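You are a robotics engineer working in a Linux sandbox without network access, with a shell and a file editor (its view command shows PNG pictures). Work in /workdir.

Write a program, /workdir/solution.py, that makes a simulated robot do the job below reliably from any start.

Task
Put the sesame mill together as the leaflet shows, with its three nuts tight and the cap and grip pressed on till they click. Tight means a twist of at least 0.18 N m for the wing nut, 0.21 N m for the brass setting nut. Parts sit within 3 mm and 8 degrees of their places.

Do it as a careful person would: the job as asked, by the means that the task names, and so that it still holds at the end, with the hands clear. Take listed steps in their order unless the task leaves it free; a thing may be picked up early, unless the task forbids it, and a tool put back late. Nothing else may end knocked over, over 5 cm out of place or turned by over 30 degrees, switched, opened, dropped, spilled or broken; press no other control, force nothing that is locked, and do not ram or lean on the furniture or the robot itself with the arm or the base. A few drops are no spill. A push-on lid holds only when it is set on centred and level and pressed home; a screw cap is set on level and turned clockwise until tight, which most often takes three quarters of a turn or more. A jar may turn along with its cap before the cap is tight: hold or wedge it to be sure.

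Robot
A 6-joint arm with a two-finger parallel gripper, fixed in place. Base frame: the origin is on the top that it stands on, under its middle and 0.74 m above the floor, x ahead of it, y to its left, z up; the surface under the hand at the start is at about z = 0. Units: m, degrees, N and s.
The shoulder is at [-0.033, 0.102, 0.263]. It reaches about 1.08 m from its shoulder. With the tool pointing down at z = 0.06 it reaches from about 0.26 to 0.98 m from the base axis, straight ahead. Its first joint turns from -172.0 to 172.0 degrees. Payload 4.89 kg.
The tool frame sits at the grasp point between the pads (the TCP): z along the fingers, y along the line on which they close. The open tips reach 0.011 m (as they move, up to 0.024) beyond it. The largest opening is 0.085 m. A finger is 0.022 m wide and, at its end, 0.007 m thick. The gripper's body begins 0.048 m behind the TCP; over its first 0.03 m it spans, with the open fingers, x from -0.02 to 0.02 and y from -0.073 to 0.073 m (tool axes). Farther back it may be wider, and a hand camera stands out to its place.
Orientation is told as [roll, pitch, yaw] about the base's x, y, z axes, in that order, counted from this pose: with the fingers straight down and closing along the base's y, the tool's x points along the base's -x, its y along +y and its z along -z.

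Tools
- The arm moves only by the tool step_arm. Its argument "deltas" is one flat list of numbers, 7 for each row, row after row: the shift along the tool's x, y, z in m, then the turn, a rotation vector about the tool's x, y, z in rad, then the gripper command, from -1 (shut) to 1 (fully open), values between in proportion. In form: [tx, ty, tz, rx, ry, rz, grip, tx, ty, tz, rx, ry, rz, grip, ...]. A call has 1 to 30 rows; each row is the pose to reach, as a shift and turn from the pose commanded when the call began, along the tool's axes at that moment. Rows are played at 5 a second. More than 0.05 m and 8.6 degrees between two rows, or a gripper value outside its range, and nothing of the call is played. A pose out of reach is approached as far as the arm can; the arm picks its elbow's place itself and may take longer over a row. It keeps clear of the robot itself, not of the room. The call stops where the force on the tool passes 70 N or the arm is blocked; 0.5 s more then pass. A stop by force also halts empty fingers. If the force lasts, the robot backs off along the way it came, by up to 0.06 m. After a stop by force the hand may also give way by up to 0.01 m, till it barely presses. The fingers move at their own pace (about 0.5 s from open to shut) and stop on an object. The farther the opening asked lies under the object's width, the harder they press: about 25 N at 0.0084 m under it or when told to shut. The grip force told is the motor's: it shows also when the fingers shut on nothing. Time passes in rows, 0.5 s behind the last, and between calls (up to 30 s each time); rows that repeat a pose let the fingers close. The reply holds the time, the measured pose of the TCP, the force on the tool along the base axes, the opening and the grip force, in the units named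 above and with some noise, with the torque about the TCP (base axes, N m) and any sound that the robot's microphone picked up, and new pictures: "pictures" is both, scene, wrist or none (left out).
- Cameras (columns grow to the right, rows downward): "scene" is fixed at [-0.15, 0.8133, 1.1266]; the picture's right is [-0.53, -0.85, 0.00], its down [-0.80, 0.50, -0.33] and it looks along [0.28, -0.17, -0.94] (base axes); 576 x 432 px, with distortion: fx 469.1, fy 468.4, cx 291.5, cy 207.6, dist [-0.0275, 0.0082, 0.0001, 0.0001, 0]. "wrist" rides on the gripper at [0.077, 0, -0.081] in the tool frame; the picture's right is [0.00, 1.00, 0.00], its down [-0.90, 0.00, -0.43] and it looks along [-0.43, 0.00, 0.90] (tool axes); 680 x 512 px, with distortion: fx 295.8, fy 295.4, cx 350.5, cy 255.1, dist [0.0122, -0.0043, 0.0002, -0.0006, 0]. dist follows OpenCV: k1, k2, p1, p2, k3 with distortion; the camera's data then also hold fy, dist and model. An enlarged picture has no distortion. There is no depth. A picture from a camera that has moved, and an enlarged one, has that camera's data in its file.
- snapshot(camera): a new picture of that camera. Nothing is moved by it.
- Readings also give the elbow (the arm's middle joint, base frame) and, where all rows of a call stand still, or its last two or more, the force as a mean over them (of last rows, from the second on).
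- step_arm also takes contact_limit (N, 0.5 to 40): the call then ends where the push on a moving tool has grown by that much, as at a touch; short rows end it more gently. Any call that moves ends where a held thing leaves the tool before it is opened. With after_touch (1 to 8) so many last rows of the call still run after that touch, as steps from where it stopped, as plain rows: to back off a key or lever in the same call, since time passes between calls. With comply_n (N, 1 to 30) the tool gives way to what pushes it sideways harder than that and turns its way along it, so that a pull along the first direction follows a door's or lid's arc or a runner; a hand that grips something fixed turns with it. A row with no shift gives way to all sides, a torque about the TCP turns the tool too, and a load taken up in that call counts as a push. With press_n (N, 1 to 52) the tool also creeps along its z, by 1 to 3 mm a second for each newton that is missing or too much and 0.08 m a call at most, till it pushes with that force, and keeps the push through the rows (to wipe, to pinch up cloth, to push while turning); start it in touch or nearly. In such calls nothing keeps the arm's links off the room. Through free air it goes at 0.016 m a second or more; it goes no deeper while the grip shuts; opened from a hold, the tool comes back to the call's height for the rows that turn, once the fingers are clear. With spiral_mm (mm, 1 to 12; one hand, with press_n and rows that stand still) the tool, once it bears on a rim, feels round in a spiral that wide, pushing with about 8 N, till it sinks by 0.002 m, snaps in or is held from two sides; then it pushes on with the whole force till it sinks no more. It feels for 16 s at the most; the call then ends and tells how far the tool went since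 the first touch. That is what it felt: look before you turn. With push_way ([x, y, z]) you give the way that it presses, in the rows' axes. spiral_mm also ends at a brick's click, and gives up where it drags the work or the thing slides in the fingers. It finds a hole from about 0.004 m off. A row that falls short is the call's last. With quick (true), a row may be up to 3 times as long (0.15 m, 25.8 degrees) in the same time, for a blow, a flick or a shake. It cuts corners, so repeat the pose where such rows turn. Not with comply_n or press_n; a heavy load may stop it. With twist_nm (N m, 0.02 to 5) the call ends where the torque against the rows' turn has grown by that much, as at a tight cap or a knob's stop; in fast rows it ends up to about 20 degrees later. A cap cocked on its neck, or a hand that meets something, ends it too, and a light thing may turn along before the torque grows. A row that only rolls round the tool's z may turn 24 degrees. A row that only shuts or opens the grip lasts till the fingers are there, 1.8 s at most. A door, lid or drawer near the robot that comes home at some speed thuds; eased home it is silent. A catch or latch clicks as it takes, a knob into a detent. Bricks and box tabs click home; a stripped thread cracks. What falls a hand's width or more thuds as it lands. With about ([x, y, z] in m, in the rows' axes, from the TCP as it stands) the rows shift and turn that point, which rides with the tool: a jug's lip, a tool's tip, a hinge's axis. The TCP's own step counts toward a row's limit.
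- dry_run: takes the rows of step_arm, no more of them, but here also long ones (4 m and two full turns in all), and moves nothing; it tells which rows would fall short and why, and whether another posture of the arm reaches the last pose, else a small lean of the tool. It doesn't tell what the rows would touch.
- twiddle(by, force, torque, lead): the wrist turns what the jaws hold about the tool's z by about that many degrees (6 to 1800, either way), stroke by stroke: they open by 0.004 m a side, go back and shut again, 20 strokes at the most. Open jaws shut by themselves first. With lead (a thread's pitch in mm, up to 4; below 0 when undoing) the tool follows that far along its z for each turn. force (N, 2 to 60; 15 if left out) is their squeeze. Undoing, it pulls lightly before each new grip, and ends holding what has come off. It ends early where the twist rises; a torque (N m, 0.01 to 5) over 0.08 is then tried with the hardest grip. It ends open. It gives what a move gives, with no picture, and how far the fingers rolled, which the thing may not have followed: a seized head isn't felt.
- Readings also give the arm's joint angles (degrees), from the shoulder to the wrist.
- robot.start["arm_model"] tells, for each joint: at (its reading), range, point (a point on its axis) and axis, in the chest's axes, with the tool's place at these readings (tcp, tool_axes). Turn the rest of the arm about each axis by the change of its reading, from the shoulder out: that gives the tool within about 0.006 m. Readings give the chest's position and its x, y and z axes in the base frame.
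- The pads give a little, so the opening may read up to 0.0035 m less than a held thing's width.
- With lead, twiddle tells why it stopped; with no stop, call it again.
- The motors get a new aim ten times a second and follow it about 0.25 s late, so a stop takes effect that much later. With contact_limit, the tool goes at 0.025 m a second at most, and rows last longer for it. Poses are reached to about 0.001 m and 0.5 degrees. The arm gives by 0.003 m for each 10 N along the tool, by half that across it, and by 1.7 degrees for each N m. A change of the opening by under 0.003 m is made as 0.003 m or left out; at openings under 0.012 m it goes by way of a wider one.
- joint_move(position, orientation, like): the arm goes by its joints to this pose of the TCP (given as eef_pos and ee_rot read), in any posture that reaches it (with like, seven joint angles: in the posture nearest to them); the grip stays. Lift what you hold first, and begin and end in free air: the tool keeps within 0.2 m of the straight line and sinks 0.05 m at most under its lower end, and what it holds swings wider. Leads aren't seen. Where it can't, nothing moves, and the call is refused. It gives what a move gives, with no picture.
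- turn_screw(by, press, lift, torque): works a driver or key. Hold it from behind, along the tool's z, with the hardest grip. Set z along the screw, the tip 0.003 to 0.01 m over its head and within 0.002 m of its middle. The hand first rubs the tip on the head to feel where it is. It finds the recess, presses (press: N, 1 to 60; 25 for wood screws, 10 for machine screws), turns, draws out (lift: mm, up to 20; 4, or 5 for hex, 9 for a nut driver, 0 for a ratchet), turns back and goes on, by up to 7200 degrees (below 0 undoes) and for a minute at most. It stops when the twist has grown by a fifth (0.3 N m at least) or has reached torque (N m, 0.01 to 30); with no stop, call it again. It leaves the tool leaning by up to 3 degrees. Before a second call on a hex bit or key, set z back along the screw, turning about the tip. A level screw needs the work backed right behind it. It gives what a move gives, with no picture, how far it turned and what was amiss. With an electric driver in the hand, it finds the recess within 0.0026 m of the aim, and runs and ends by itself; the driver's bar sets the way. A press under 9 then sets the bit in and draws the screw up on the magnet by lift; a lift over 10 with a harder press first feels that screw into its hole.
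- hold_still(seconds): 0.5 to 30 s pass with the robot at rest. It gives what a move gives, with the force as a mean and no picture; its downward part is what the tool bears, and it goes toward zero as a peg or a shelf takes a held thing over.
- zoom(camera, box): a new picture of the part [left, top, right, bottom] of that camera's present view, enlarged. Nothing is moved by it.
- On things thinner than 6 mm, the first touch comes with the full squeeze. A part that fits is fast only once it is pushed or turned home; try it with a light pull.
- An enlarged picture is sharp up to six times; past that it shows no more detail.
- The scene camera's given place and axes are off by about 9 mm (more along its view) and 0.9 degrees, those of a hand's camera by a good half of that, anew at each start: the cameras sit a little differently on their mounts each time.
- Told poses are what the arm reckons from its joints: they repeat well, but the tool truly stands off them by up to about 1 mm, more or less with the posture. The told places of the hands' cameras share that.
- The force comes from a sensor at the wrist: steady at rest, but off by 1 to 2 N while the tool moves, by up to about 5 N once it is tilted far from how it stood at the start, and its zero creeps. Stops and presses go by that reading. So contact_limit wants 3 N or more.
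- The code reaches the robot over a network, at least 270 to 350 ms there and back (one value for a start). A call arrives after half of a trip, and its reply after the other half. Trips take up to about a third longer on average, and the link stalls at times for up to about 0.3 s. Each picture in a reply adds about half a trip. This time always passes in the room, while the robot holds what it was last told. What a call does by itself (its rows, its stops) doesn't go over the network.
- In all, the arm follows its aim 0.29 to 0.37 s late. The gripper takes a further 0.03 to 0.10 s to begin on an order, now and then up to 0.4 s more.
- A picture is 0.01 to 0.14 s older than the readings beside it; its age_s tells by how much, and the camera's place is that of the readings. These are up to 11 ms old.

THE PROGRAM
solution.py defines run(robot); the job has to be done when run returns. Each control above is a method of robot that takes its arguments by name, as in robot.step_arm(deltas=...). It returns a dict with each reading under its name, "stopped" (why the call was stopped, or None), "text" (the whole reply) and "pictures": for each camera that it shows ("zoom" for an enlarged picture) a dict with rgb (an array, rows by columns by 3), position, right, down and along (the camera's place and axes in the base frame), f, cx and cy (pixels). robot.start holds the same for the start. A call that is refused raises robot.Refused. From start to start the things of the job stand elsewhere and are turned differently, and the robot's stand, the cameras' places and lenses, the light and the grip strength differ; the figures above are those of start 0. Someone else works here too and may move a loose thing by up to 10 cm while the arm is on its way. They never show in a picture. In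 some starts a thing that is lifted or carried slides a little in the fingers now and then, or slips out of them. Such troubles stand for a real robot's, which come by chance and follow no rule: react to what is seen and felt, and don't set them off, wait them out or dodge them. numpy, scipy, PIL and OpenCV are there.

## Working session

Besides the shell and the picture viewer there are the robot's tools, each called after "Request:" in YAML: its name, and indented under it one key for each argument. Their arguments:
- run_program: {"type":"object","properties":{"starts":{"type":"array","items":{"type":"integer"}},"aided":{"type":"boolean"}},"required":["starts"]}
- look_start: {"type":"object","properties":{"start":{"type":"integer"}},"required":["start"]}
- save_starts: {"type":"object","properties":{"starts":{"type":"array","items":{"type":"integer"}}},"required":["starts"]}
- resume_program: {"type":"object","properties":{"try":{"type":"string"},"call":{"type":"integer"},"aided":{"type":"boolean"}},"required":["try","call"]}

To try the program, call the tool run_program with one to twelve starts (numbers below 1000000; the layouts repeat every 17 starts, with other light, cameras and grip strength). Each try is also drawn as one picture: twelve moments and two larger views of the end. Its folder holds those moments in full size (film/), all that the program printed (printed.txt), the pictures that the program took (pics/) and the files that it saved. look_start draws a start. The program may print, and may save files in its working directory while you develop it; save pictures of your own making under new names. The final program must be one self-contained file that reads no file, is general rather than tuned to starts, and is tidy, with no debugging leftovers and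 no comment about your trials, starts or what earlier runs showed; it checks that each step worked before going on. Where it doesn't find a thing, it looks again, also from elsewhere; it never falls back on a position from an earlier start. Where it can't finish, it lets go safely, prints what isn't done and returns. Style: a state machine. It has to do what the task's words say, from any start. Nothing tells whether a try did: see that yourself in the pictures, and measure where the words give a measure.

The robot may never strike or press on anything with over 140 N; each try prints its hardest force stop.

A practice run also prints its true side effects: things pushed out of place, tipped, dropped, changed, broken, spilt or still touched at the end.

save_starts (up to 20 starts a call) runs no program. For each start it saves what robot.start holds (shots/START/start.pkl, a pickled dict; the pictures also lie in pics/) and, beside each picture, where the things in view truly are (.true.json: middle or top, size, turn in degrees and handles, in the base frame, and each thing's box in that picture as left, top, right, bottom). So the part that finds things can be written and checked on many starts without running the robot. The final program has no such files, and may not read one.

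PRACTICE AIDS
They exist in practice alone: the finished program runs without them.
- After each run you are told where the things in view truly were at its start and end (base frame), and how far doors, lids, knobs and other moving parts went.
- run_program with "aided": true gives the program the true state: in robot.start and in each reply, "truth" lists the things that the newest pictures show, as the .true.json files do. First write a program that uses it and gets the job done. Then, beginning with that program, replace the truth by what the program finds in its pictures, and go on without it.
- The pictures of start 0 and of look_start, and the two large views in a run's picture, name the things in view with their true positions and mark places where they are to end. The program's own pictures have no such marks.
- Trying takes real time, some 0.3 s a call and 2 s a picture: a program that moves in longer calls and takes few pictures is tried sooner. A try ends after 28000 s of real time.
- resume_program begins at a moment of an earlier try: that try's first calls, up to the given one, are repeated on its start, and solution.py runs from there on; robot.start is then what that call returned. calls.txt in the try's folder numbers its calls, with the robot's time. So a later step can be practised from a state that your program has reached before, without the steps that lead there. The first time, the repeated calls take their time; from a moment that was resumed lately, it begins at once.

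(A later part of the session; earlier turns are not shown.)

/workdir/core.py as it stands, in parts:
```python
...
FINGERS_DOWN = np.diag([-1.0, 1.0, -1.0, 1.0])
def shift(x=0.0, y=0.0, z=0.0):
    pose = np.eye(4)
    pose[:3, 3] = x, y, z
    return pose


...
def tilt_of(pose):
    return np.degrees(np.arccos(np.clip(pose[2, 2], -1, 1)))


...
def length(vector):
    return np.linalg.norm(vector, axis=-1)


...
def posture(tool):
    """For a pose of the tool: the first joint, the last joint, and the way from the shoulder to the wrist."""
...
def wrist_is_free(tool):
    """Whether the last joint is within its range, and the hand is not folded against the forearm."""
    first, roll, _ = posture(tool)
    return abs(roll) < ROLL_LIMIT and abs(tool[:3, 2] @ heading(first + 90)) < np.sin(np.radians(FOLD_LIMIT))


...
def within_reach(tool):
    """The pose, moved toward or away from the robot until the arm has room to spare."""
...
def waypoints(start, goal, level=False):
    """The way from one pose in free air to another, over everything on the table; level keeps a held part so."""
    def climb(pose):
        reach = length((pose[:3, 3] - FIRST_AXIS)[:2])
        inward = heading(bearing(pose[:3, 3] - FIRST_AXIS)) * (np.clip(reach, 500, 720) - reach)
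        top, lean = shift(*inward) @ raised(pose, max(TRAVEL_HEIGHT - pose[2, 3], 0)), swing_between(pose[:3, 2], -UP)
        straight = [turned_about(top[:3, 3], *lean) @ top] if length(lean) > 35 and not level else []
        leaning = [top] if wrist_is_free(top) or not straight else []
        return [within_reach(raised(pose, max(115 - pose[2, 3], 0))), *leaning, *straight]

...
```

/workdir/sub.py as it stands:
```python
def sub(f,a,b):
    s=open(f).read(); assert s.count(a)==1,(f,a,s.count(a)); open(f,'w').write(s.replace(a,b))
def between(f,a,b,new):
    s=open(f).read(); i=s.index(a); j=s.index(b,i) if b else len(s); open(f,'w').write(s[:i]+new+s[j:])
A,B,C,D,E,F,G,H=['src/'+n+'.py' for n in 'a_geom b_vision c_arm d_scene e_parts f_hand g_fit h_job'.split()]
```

View /workdir/runs/042_start9/film.png

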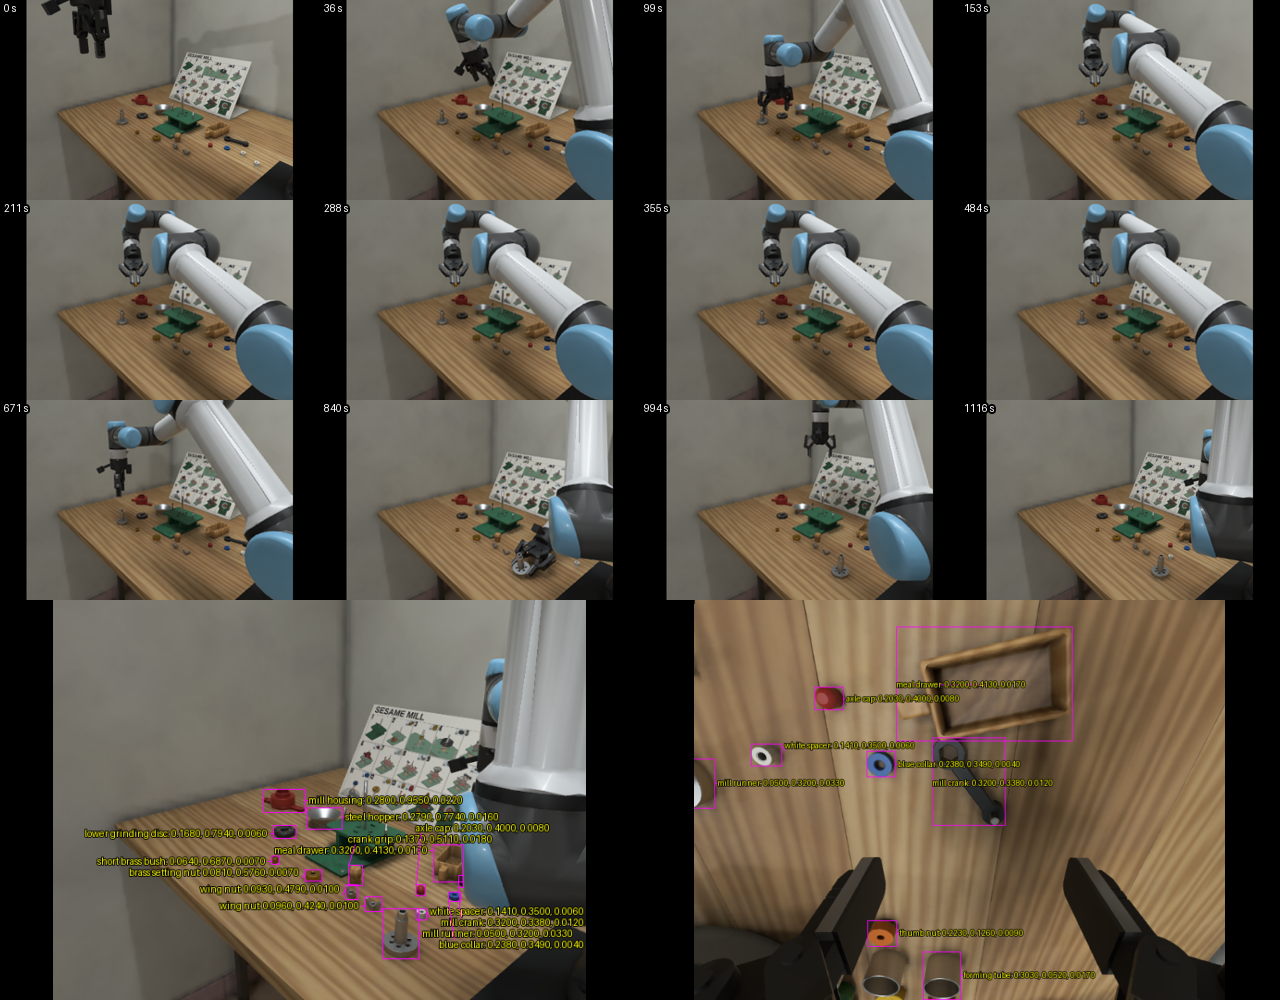

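```bash
cd /workdir; export OMP_NUM_THREADS=1; sed -n '/^\(49\|50\) /,+1p' runs/042_start9/replies.txt | cut -c280-700; cat > t57.py <<'E'
from devlib import *
def P(p,r): 
    t=shift(*p); t[:3,:3]=Rotation.from_euler('xyz',r,degrees=True).as_matrix(); return t@FINGERS_DOWN
a=P((49.4,669,108),(0,0,-40.6)); g=P((71.9,706.5,87.1),(0,50,60.5)); h=P((72,706.6,50.6),(0,50,60.5)); k=P((195,490,87),(0,50,-90))
for s,e,l in((a,g,False),(h,k,True),(h,k,False)):
    print([(np.round(w[:3,3]).tolist(),int(tilt_of(w@FINGERS_DOWN)),int(length(posture(w)[2]))) for w in waypoints(s,e,l)])
E
python3 t57.py
```

```text
ints allow a turn about the tool's z of: [150.0, -200.0] | chest position: [0.0, -0.0001, 0.2631] | chest axes: [[1.0, 0.0, 0.0], [0.0, 1.0, 0.0], [0.0, 0.0, 1.0]]

ow: [0.164, 0.3969, 0.3751] | joints allow a turn about the tool's z of: [160.0, -180.0] | chest position: [0.0, -0.0001, 0.2631] | chest axes: [[1.0, 0.0, 0.0], [0.0, 1.0, 0.0], [0.0, 0.0, 1.0]]
[([49.0, 669.0, 115.0], 0, 563), ([49.0, 669.0, 250.0], 0, 600), ([72.0, 706.0, 250.0], 0, 636), ([72.0, 706.0, 250.0], 50, 827), ([72.0, 697.0, 115.0], 50, 792), ([72.0, 706.0, 87.0], 50, 800)]
[([72.0, 697.0, 115.0], 50, 792), ([72.0, 707.0, 250.0], 50, 827), ([90.0, 676.0, 250.0], 50, 761), ([107.0, 645.0, 250.0], 50, 679), ([125.0, 614.0, 250.0], 50, 584), ([142.0, 583.0, 250.0], 50, 481), ([160.0, 552.0, 250.0], 50, 380), ([177.0, 521.0, 250.0], 50, 297), ([195.0, 490.0, 250.0], 50, 240), ([195.0, 490.0, 115.0], 50, 233), ([195.0, 490.0, 87.0], 50, 241)]
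[([72.0, 697.0, 115.0], 50, 792), ([72.0, 707.0, 250.0], 50, 827), ([72.0, 707.0, 250.0], 0, 636), ([195.0, 490.0, 250.0], 0, 452), ([195.0, 490.0, 250.0], 50, 240), ([195.0, 490.0, 115.0], 50, 233), ([195.0, 490.0, 87.0], 50, 241)]
```

```bash
cd /workdir; export OMP_NUM_THREADS=1; python3 - <<'E'
from sub import *
sub(C,"leaning = [top] if wrist_is_free(top) or not straight else []","leaning = [within_reach(top)] if wrist_is_free(top) or not straight else []")
E
cat src/[a-h]_*.py > core.py; python3 t57.py; sed -n '/CASE crank grip/,/RESULT crank grip/p' runs/042_start1/log.txt | cut -c1-230;  sed -n '/CASE brass bush/,/RESULT brass setting/p' runs/042_start5/log.txt | cut -c1-230
```

```text
[([49.0, 669.0, 115.0], 0, 563), ([49.0, 669.0, 250.0], 0, 600), ([72.0, 706.0, 250.0], 0, 636), ([71.0, 672.0, 250.0], 50, 793), ([72.0, 697.0, 115.0], 50, 792), ([72.0, 706.0, 87.0], 50, 800)]
[([72.0, 697.0, 115.0], 50, 792), ([71.0, 672.0, 250.0], 50, 793), ([89.0, 646.0, 250.0], 50, 733), ([107.0, 620.0, 250.0], 50, 657), ([124.0, 594.0, 250.0], 50, 567), ([142.0, 568.0, 250.0], 50, 469), ([160.0, 542.0, 250.0], 50, 372), ([177.0, 516.0, 250.0], 50, 293), ([195.0, 490.0, 250.0], 50, 240), ([195.0, 490.0, 115.0], 50, 233), ([195.0, 490.0, 87.0], 50, 241)]
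[([72.0, 697.0, 115.0], 50, 792), ([71.0, 672.0, 250.0], 50, 793), ([72.0, 707.0, 250.0], 0, 636), ([195.0, 490.0, 250.0], 0, 452), ([195.0, 490.0, 250.0], 50, 240), ([195.0, 490.0, 115.0], 50, 233), ([195.0, 490.0, 87.0], 50, 241)]
50 CASE crank grip (-15, 78)
57   found crank grip 0.09/0.47[ 97. 387.  17.]t0 0.05/0.37[ 96. 387.  17.]t180 0.01/0.23[ 93. 388.  20.]t146
57   examine crank grip [0.1  0.19] 0.7 | est [ 96.6 387.   17.5] true [ 96 387  18] t0 y-112.0 z[0.0, 0.036]
58   SHIFT crank grip [-15.  78.   0.] endwise c6.3 z[ 0.   -0.57 -0.82] y[-1.  0. -0.] in tool [ 2.1  0.  -3. ]
72 STATE find crank grip t=229
88   found housing 0.66/0.85[293. 942.  22.]t0
88   found drawer 0.62/0.79[164. 487.  17.]t0 0.46/0.72[188. 491.  17.]t0
88   found hopper 0.86/0.98[254. 774.  16.]t0 0.07/0.27[245. 769.  16.]t0 0.05/0.21[262. 774.  16.]t0
88   found runner 0.68/0.83[ 71. 813.  33.]t0 0.20/0.59[ 73. 899.  33.]t0 0.06/0.33[ 74. 823.  33.]t0
88   found crank 0.62/0.80[316. 312.  12.]t0 0.22/0.55[309. 378.  12.]t0
88   found lower disc 0.69/0.89[ 73. 899.   6.]t0
88   found crank grip 
88   found brass setting nut 0.70/0.85[ 53. 574.   7.]t0
88   found first wing nut 0.58/0.86[299. 413.   9.]t0 0.52/0.81[254. 406.   9.]t0 0.12/0.34[409. 314.   9.]t0
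88   found second wing nut 0.52/0.81[254. 406.   9.]t0 0.12/0.34[409. 314.   9.]t0 0.09/0.32[ 96. 295.   9.]t0
88   found blue collar 0.78/0.87[217. 351.   4.]t0
88   found axle cap 0.81/0.93[ 78. 341.   8.]t0
88   found brass bush 0.62/0.78[156. 705.   6.]t0
88   found first spacer 0.77/0.90[409. 314.   6.]t0 0.75/0.86[ 97. 295.   6.]t0
88   found second spacer 0.75/0.86[ 97. 295.   6.]t0
88   found crank grip 0.11/0.45[463. 465.  13.]t83 0.10/0.42[500. 464.  13.]t83 0.09/0.37[ 91. 301.  17.]t180
94   found crank grip 0.01/0.14[476. 463.  13.]t83 0.01/0.13[480. 465.  13.]t83 0.00/0.10[476. 463.  17.]t180
94   examine crank grip [0.1  0.01] 0.16 | est [480.5 465.3  12.5] true [235 678  18] t0 y-82.0 z[0.0, 0.036]
101   found crank grip 0.01/0.15[516. 463.  13.]t83 0.01/0.15[514. 462.  20.]t146 0.01/0.14[515. 465.  13.]t83
101   examine crank grip [0.1  0.02] 0.2 | est [515.7 462.8  12.5] true [235 678  18] t0 y-82.0 z[0.0, 0.036]
108   found crank grip 0.01/0.11[ 89. 287.  13.]t83 0.00/0.11[ 89. 313.  20.]t146 0.00/0.10[ 91. 286.  13.]t83
108   examine crank grip [0.1  0.01] 0.12 | est [ 89.  287.4  12.5] true [235 678  18] t0 y-82.0 z[0.0, 0.036]
108   SETBACK it is not to be seen
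108 STATE recover crank grip t=362
112 STATE find crank grip t=374
128   found housing 0.68/0.86[294. 942.  22.]t0
128   found drawer 0.61/0.77[164. 487.  17.]t0 0.42/0.68[188. 490.  17.]t0
128   found hopper 0.80/0.93[254. 774.  16.]t0 0.06/0.24[262. 771.  16.]t0 0.05/0.29[ 76. 816.  16.]t0
128   found runner 0.73/0.89[ 71. 814.  33.]t0 0.21/0.59[ 73. 899.  33.]t0 0.07/0.33[100. 298.  33.]t0
128   found crank 0.68/0.87[316. 312.  12.]t0
128   found lower disc 0.68/0.89[ 73. 899.   6.]t0 0.04/0.34[505. 906.   6.]t0
128   found crank grip 
128   found brass setting nut 0.73/0.87[ 53. 574.   7.]t0 0.10/0.33[ 54. 568.   7.]t0
128   found first wing nut 0.54/0.80[254. 406.   9.]t0 0.54/0.83[299. 413.   9.]t0 0.13/0.39[408. 315.   9.]t0
128   found second wing nut 0.54/0.83[299. 413.   9.]t0 0.13/0.39[408. 315.   9.]t0 0.13/0.39[ 97. 295.   9.]t0
128   found blue collar 0.83/0.92[217. 351.   4.]t0
128   found axle cap 0.93/1.00[ 78. 341.   8.]t0
128   found brass bush 0.79/0.95[155. 705.   6.]t0
128   found first spacer 0.85/0.88[ 97. 295.   6.]t0 0.76/0.89[409. 314.   6.]t0 0.05/0.32[521. 919.   6.]t0
128   found second spacer 0.76/0.89[409. 314.   6.]t0 0.05/0.32[521. 919.   6.]t0 0.04/0.42[510. 911.   6.]t0
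128   found crank grip 0.27/0.66[297. 618.  25.]t180 0.26/0.66[304. 547.  28.]t146 0.12/0.39[403. 306.  17.]t180
134   found crank grip 
141   found crank grip 0.05/0.33[303. 542.  20.]t146 0.03/0.44[302. 546.  25.]t180 0.03/0.25[303. 533.  17.]t180
141   examine crank grip [0.1  0.07] 0.43 | est [302.7 542.1  23.9] true [235 678  18] t0 y-82.0 z[0.0, 0.036]
141   examine crank grip [0.22 0.12] 0.47 | est [305.9 552.1   7. ] true [235 678  18] t0 y-82.0 z[0.0, 0.036]
148   found crank grip 0.01/0.14[404. 307.  13.]t83 0.01/0.12[405. 305.  20.]t146 0.00/0.10[402. 303.  13.]t83
148   examine crank grip [0.1  0.01] 0.16 | est [403.6 307.   12.5] true [235 678  18] t0 y-82.0 z[0.0, 0.036]
148   SETBACK it is not to be seen
148 STATE recover crank grip t=516
152 STATE find crank grip t=527
169   found housing 0.74/0.93[294. 942.  22.]t0
169   found drawer 0.58/0.76[164. 487.  17.]t0 0.39/0.64[188. 490.  17.]t0
169   found hopper 0.91/0.97[255. 774.  16.]t0 0.10/0.28[262. 775.  16.]t0 0.08/0.25[256. 781.  16.]t0
169   found runner 0.74/0.88[ 72. 813.  33.]t0 0.14/0.58[ 75. 900.  33.]t0 0.11/0.49[ 76. 918.  33.]t0
169   found crank 0.60/0.78[316. 311.  12.]t0
169   found lower disc 0.60/0.82[ 74. 898.   6.]t0 0.10/0.49[ 59. 913.   6.]t0
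169   found crank grip 0.18/0.50[236. 683.  17.]t0
169   found brass setting nut 0.80/0.92[ 53. 574.   7.]t0
169   found first wing nut 0.62/0.86[299. 413.   9.]t0 0.50/0.76[254. 406.   9.]t0 0.17/0.39[ 97. 295.   9.]t0
169   found second wing nut 0.50/0.76[254. 406.   9.]t0 0.17/0.39[ 97. 295.   9.]t0 0.11/0.33[409. 313.   9.]t0
169   found blue collar 0.81/0.91[218. 351.   4.]t0
169   found axle cap 0.75/0.92[ 78. 341.   8.]t0
169   found brass bush 0.85/0.95[156. 705.   6.]t0
169   found first spacer 0.73/0.89[409. 314.   6.]t0 0.62/0.80[ 97. 295.   6.]t0 0.15/0.47[466. 476.   6.]t0
169   found second spacer 0.62/0.80[ 97. 295.   6.]t0 0.15/0.47[466. 476.   6.]t0
169   found crank grip 0.19/0.55[237. 683.  17.]t0 0.16/0.54[229. 677.  20.]t146 0.15/0.54[ 99. 898.  20.]t146
175   found crank grip 0.12/0.62[235. 679.  17.]t0 0.05/0.45[236. 681.  17.]t180 0.04/0.51[235. 673.  13.]t83
175   examine crank grip [0.1  0.24] 0.74 | est [234.5 678.9  17.5] true [235 678  18] t0 y-82.0 z[0.0, 0.036]
175 STATE take crank grip t=613
175 STATE set_aside crank grip t=613
176   SHIFT crank grip [-15.7  78.5  -0. ] endwise c6.3 z[ 0.   -0.57 -0.82] y[-1.  0. -0.] in tool [ 2.1  0.  -3. ]
186 STATE find crank grip t=656
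191   found crank grip 0.50/0.86[ 51. 710.  17.]t0 0.21/0.60[ 62. 874.  20.]t146 0.19/0.54[ 51. 711.  17.]t180
197   found crank grip 0.09/0.47[ 51. 710.  17.]t0 0.04/0.32[ 48. 709.  17.]t180 0.02/0.24[ 46. 709.  20.]t146
197   examine crank grip [0.1  0.19] 0.72 | est [ 51.3 710.4  17.5] true [ 51 710  18] t0 y53.0 z[0.0, 0.036]
197 STATE take crank grip t=688
201   confirm crank grip [-0.42 -1.3   0.  ] 0.49 | est [ 50.9 709.   17.5] true [ 51 710  18] t0 y53.0 z[0.0, 0.036]
204 RESULT crank grip (-15, 78) steps 9
36 CASE brass bush (-63, 74)
43   found brass bush 0.37/0.77[ 83. 742.   7.]t0 0.05/0.38[ 81. 741.   8.]t90 0.05/0.36[ 81. 741.   8.]t90
43   examine brass bush [0.1 0.4] 0.82 | est [ 82.9 742.3   6.5] true [ 83 743   7] t0 y-121.0 z[0.0, 0.013]
44   SHIFT brass bush [-63.  74.   0.] endwise c3.3 z[ 0.25 -0.43 -0.87] y[-0.87 -0.5  -0.  ] in tool [-2.5  0.  -0.6]
57 STATE find brass bush t=144
73   found housing 0.64/0.81[280. 937.  22.]t0
73   found drawer 0.69/0.84[344. 493.  17.]t0 0.46/0.72[367. 484.  17.]t0
73   found hopper 0.74/0.92[369. 681.  16.]t0 0.04/0.25[143. 868.  16.]t0 0.04/0.24[ 84. 822.  16.]t0
73   found runner 0.67/0.81[ 70. 828.  34.]t0 0.67/0.81[ 70. 828.  34.]t0 0.03/0.28[ 58. 819.  34.]t0
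73   found crank 0.54/0.71[267. 354.  12.]t0
73   found lower disc 0.61/0.86[155. 862.   6.]t0
73   found crank grip 0.42/0.73[188. 505.  18.]t0
73   found brass setting nut 0.76/0.92[120. 490.   7.]t0
73   found first wing nut 0.46/0.73[ 98. 424.  10.]t0 0.43/0.74[323. 401.   9.]t0 0.16/0.43[410. 250.   9.]t0
73   found second wing nut 0.43/0.74[323. 401.   9.]t0 0.16/0.43[410. 250.   9.]t0 0.12/0.37[215. 235.   9.]t0
73   found blue collar 0.86/0.94[ 80. 354.   4.]t0
73   found axle cap 0.52/0.72[177. 373.   8.]t0
73   found brass bush 0.47/0.69[188. 674.   7.]t0
73   found first spacer 0.56/0.71[411. 250.   6.]t0 0.40/0.54[216. 235.   6.]t0 0.18/0.45[415. 687.   6.]t0
73   found second spacer 0.40/0.54[216. 235.   6.]t0 0.18/0.45[415. 687.   6.]t0
73   found brass bush 0.45/0.69[188. 674.   7.]t0 0.16/0.46[187. 674.   8.]t90 0.16/0.42[188. 673.   8.]t90
79   found brass bush 0.36/0.80[187. 674.   7.]t0 0.05/0.40[188. 676.   8.]t90 0.05/0.40[188. 676.   8.]t90
79   examine brass bush [0.1  0.38] 0.8 | est [187.5 674.4   6.5] true [187 675   7] t0 y-75.0 z[0.0, 0.013]
79 STATE take brass bush t=218
79 STATE set_aside brass bush t=218
80   SHIFT brass bush [-63.2  75.    0. ]  c2.9 z[ 0.17 -0.3  -0.94] y[-0.87 -0.5  -0.  ] in tool [5.9 0.  0. ]
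91 STATE find brass bush t=256
95   found brass bush 0.75/0.89[231. 769.   7.]t0 0.18/0.45[231. 768.   8.]t90 0.17/0.49[232. 770.   8.]t90
101   found brass bush 0.39/0.82[231. 770.   7.]t0 0.06/0.40[232. 771.   8.]t90 0.05/0.38[229. 769.   8.]t90
101   examine brass bush [0.1  0.39] 0.81 | est [231.1 769.6   6.5] true [231 770   7] t0 y165.0 z[0.0, 0.013]
101 STATE take brass bush t=283
104   confirm brass bush [4.  5.6 0. ] 0.0 | est [235.1 775.2   6.5] true [156 728   7] t0 y166.0 z[0.0, 0.013]
104   SETBACK it is no longer where it was
104 STATE recover brass bush t=294
108 STATE find brass bush t=301
112   found brass bush 0.17/0.52[309. 681.   8.]t90 0.16/0.42[158. 728.   8.]t90 0.14/0.36[156. 728.   8.]t90
118   found brass bush 0.01/0.19[312. 668.   8.]t90 0.01/0.14[312. 667.   8.]t90 0.01/0.13[312. 669.   8.]t90
118   examine brass bush [0.1  0.01] 0.1 | est [311.5 667.9   7.9] true [156 728   7] t0 y166.0 z[0.0, 0.013]
125   found brass bush 0.40/0.81[156. 727.   7.]t0 0.06/0.38[157. 729.   8.]t90 0.06/0.36[157. 729.   8.]t90
125   examine brass bush [0.1  0.42] 0.83 | est [156.3 727.5   6.5] true [156 728   7] t0 y166.0 z[0.0, 0.013]
125 STATE take brass bush t=354
128   confirm brass bush [ 0.38  1.07 -0.  ] 0.79 | est [156.7 728.5   6.5] true [156 728   7] t0 y166.0 z[0.0, 0.013]
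131 RESULT brass bush (-63, 74) steps 8
131 STATE recover brass bush t=374
139 CASE brass setting nut (-15, 83)
146   found brass setting nut 0.37/0.75[120. 491.   7.]t0 0.06/0.32[120. 491.   7.]t180 0.01/0.24[130. 489.  16.]t90
146   examine brass setting nut [0.1  0.35] 0.71 | est [119.6 490.5   7. ] true [120 491   7] t0 y-113.0 z[0.0, 0.014]
147   SHIFT brass setting nut [-15.  83.   0.] endwise c7.0 z[ 0.   -0.5  -0.87] y[-1. -0. -0.] in tool [-1.3  0.  -0.7]
159 STATE find brass setting nut t=457
161   seated brass setting nut [ 0.    0.03 17.02  0.  ] 0.33 | est [250.5 599.4 166. ] true [236 682   7] t0 y-69.0 z[0.0, 0.014]
165   found brass setting nut 0.43/0.73[338. 527.  16.]t90 0.08/0.38[164. 543.  24.]t90 0.03/0.29[379. 622.   7.]t180
171   found brass setting nut 0.03/0.30[333. 523.  16.]t90 0.02/0.25[333. 528.  16.]t90
171   examine brass setting nut [0.1  0.04] 0.31 | est [333.4 527.9  15.9] true [236 682   7] t0 y-69.0 z[0.0, 0.014]
171   examine brass setting nut [0.22 0.11] 0.48 | est [334.1 524.6  23.8] true [236 682   7] t0 y-69.0 z[0.0, 0.014]
187   found housing 0.60/0.77[280. 937.  22.]t0
187   found drawer 0.69/0.84[345. 493.  17.]t0 0.44/0.69[367. 484.  17.]t0
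187   found hopper 0.72/0.90[370. 681.  16.]t0 0.07/0.28[370. 674.  16.]t0 0.04/0.27[142. 865.  16.]t0
187   found runner 0.66/0.81[ 70. 828.  34.]t0 0.65/0.80[ 70. 828.  34.]t0 0.22/0.60[155. 862.  34.]t0
187   found crank 0.52/0.69[267. 354.  12.]t0
187   found lower disc 0.59/0.85[156. 862.   6.]t0
187   found crank grip 0.41/0.74[188. 504.  18.]t0
187   found brass setting nut 
187   found first wing nut 0.50/0.79[ 98. 424.  10.]t0 0.41/0.74[323. 401.   9.]t0 0.14/0.41[411. 249.   9.]t0
187   found second wing nut 0.41/0.74[323. 401.   9.]t0 0.14/0.41[411. 249.   9.]t0 0.11/0.33[215. 235.   9.]t0
187   found blue collar 0.86/0.94[ 80. 354.   4.]t0
187   found axle cap 0.51/0.69[177. 373.   8.]t0
187   found brass bush 0.63/0.79[230. 770.   7.]t0
187   found first spacer 0.52/0.68[411. 250.   6.]t0 0.42/0.53[215. 236.   6.]t0
187   found second spacer 0.42/0.53[215. 236.   6.]t0 0.18/0.42[415. 685.   6.]t0
187   found brass setting nut 0.22/0.58[307. 543.  24.]t90 0.17/0.45[311. 566.  24.]t90 0.17/0.74[295. 541.  15.]t0
193   found brass setting nut 0.03/0.25[314. 556.  16.]t90 0.02/0.23[319. 556.  16.]t90
193   examine brass setting nut [0.1  0.21] 0.54 | est [313.8 556.4  13. ] true [236 682   7] t0 y-69.0 z[0.0, 0.014]
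193   examine brass setting nut [0.22 0.21] 0.54 | est [313.7 556.   13.6] true [236 682   7] t0 y-69.0 z[0.0, 0.014]
200   found brass setting nut 0.02/0.19[322. 564.  16.]t90 0.01/0.15[325. 566.  16.]t90
200   examine brass setting nut [0.1  0.04] 0.25 | est [318.4 562.3  11. ] true [236 682   7] t0 y-69.0 z[0.0, 0.014]
200   examine brass setting nut [0.22 0.3 ] 0.68 | est [308.  556.6  20.1] true [236 682   7] t0 y-69.0 z[0.0, 0.014]
200   SETBACK it is not to be seen
200 STATE recover brass setting nut t=618
204 STATE find brass setting nut t=639
206   seated brass setting nut [ 0.01  0.04 17.49  0.  ] 0.32 | est [250.5 599.4 166.5] true [236 682   7] t0 y-69.0 z[0.0, 0.014]
210   found brass setting nut 0.27/0.58[339. 526.  16.]t90 0.06/0.40[372. 435.   7.]t0 0.05/0.31[267. 710.   7.]t180
216   found brass setting nut 0.03/0.30[333. 523.  16.]t90 0.02/0.24[333. 528.  16.]t90
216   examine brass setting nut [0.1  0.04] 0.33 | est [333.4 527.9  15.9] true [236 682   7] t0 y-69.0 z[0.0, 0.014]
216   examine brass setting nut [0.22 0.1 ] 0.51 | est [334.1 524.4  23.8] true [236 682   7] t0 y-69.0 z[0.0, 0.014]
223   found brass setting nut 
240   found housing 0.63/0.82[280. 937.  22.]t0
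240   found drawer 0.59/0.79[344. 493.  17.]t0 0.38/0.68[367. 484.  17.]t0
240   found hopper 0.78/0.92[369. 681.  16.]t0 0.11/0.29[372. 675.  16.]t0 0.04/0.24[362. 549.  16.]t0
240   found runner 0.64/0.80[ 70. 828.  34.]t0 0.18/0.52[156. 862.  34.]t0 0.11/0.38[ 71. 824.  34.]t0
240   found crank 0.50/0.67[267. 354.  12.]t0
240   found lower disc 0.56/0.78[156. 862.   6.]t0
240   found crank grip 0.41/0.73[188. 505.  18.]t0
240   found brass setting nut 
240   found first wing nut 0.47/0.76[323. 400.   9.]t0 0.43/0.72[ 98. 424.  10.]t0 0.13/0.48[410. 249.   9.]t0
240   found second wing nut 0.43/0.72[ 98. 424.  10.]t0 0.13/0.48[410. 249.   9.]t0 0.11/0.39[407. 705.  10.]t0
240   found blue collar 0.85/0.93[ 80. 354.   4.]t0
240   found axle cap 0.61/0.78[177. 373.   8.]t0 0.31/0.63[405. 707.   8.]t0
240   found brass bush 0.59/0.77[230. 770.   7.]t0 0.42/0.60[215. 236.   6.]t0 0.00/0.00[402. 704.   7.]t0
240   found first spacer 0.64/0.71[411. 250.   6.]t0 0.55/0.69[215. 236.   6.]t0 0.12/0.45[384. 722.   6.]t0
240   found second spacer 0.55/0.69[215. 236.   6.]t0 0.12/0.45[384. 722.   6.]t0 0.05/0.31[535. 817.   6.]t0
240   found brass setting nut 0.32/0.68[314. 623.  24.]t90 0.16/0.49[403. 700.   7.]t0 0.26/0.53[312. 548.  24.]t90
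246   found brass setting nut 0.04/0.33[308. 610.  24.]t90 0.01/0.32[304. 610.  24.]t90
246   examine brass setting nut [0.1  0.04] 0.46 | est [308.5 610.4  23.9] true [236 682   7] t0 y-69.0 z[0.0, 0.014]
246   examine brass setting nut [0.22 0.19] 0.56 | est [306.  610.8   9.7] true [236 682   7] t0 y-69.0 z[0.0, 0.014]
253   found brass setting nut 0.03/0.22[401. 709.  16.]t90 0.02/0.24[400. 713.  16.]t90 0.01/0.18[408. 684.   7.]t0
253   examine brass setting nut [0.1  0.03] 0.21 | est [400.7 708.7  15.9] true [236 682   7] t0 y-69.0 z[0.0, 0.014]
253   examine brass setting nut [0.22 0.08] 0.39 | est [399.9 707.2   8.3] true [236 682   7] t0 y-69.0 z[0.0, 0.014]
260   found brass setting nut 0.02/0.19[322. 563.  16.]t90 0.01/0.14[325. 568.  16.]t90
260   examine brass setting nut [0.1  0.02] 0.16 | est [322.5 563.   15.9] true [236 682   7] t0 y-69.0 z[0.0, 0.014]
260   SETBACK it is not to be seen
260 STATE recover brass setting nut t=852
264 STATE find brass setting nut t=862
266   seated brass setting nut [ 0.    0.04 17.14  0.  ] 0.33 | est [250.5 599.4 166.1] true [236 682   7] t0 y-69.0 z[0.0, 0.014]
270   found brass setting nut 0.38/0.70[338. 527.  16.]t90 0.09/0.39[371. 441.   7.]t180 0.04/0.27[268. 711.   7.]t180
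276   found brass setting nut 0.03/0.34[332. 523.  16.]t90 0.02/0.25[333. 528.  16.]t90
276   examine brass setting nut [0.1  0.04] 0.37 | est [332.5 522.5  15.9] true [236 682   7] t0 y-69.0 z[0.0, 0.014]
276   examine brass setting nut [0.22 0.11] 0.52 | est [333.5 527.8  19.7] true [236 682   7] t0 y-69.0 z[0.0, 0.014]
283   found brass setting nut 
300   found housing 0.67/0.87[280. 937.  22.]t0
300   found drawer 0.68/0.88[344. 493.  17.]t0 0.45/0.71[367. 483.  17.]t0 0.33/0.70[333. 498.  17.]t0
300   found hopper 0.78/0.91[369. 680.  16.]t0 0.08/0.27[370. 690.  16.]t0 0.07/0.32[139. 124.  16.]t0
300   found runner 0.62/0.81[ 70. 828.  34.]t0 0.11/0.36[ 71. 831.  34.]t0 0.06/0.38[165. 880.  34.]t0
300   found crank 0.52/0.75[267. 354.  12.]t0
300   found lower disc 0.62/0.85[156. 863.   6.]t0
300   found crank grip 0.39/0.76[188. 505.  18.]t0
300   found brass setting nut 0.63/0.88[236. 682.   7.]t0
300   found first wing nut 0.51/0.75[323. 401.   9.]t0 0.47/0.70[ 98. 424.  10.]t0 0.17/0.61[536. 359.   9.]t0
300   found second wing nut 0.47/0.70[ 98. 424.  10.]t0 0.17/0.61[536. 359.   9.]t0 0.15/0.41[410. 250.   9.]t0
300   found blue collar 0.69/0.80[ 79. 354.   4.]t0
300   found axle cap 0.52/0.70[177. 373.   8.]t0
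300   found brass bush 0.64/0.87[230. 770.   7.]t0
300   found first spacer 0.56/0.71[410. 251.   6.]t0 0.44/0.65[215. 236.   6.]t0 0.28/0.55[412. 681.   6.]t0
300   found second spacer 0.44/0.65[215. 236.   6.]t0 0.28/0.55[412. 681.   6.]t0 0.15/0.55[539. 362.   6.]t0
300   found brass setting nut 0.58/0.85[236. 682.   7.]t0 0.58/0.81[314. 617.  24.]t90 0.57/0.79[314. 627.  24.]t90
306   found brass setting nut 0.22/0.72[236. 682.   7.]t0 0.03/0.29[235. 684.   7.]t180 0.02/0.41[222. 676.  16.]t90
306   examine brass setting nut [0.1  0.37] 0.74 | est [235.9 682.2   7. ] true [236 682   7] t0 y-69.0 z[0.0, 0.014]
306 STATE take brass setting nut t=1012
306 STATE set_aside brass setting nut t=1012
307   SHIFT brass setting nut [-14.7  82.8  -0. ] endwise c7.0 z[ 0.   -0.5  -0.87] y[-1. -0. -0.] in tool [-1.3  0.  -0.7]
317 STATE find brass setting nut t=1055
321   found brass setting nut 0.77/0.89[ 50. 709.   7.]t0 0.33/0.62[ 50. 710.   7.]t180 0.23/0.51[141. 664.  16.]t90
327   found brass setting nut 0.31/0.67[ 50. 709.   7.]t0 0.05/0.26[ 50. 710.   7.]t180 0.02/0.25[ 37. 708.  16.]t90
327   examine brass setting nut [0.1 0.3] 0.64 | est [ 50.4 709.5   7. ] true [ 50 710   7] t0 y-174.0 z[0.0, 0.014]
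327 STATE take brass setting nut t=1082
330   confirm brass setting nut [-0.14 -0.29  0.  ] 0.64 | est [ 50.3 709.2   7. ] true [ 50 710   7] t0 y-174.0 z[0.0, 0.014]
333 RESULT brass setting nut (-15, 83) steps 9
```

```bash
cd /workdir && python3 final.py && wc -l solution.py && ls src tmp | head -60
```

```text
line 1695 122                 if abs(posture(tool)[1]) < 150 and room(tool
2062 lines
2062 solution.py
src:
a_geom.py
b_vision.py
c_arm.py
d_scene.py
e_parts.py
f_hand.py
g_fit.py
h_job.py

tmp:
a.jpg
a.png
b.png
c.png
cal5.pkl
clean.py
d.png
e.png
e1.py
e2.py
e3.py
e4.py
e5.py
e6.py
e7.py
g.png
l0.png
l1.png
l2.png
l3.png
layouts.pkl
ma.png
mb.png
mc.png
o.txt
o0
o1
q.py
r0.pkl
r1.pkl
solution_031.py
solution_040.py
t22.txt
t28.pkl
v.png
v262.png
v269.png
v292.png
```

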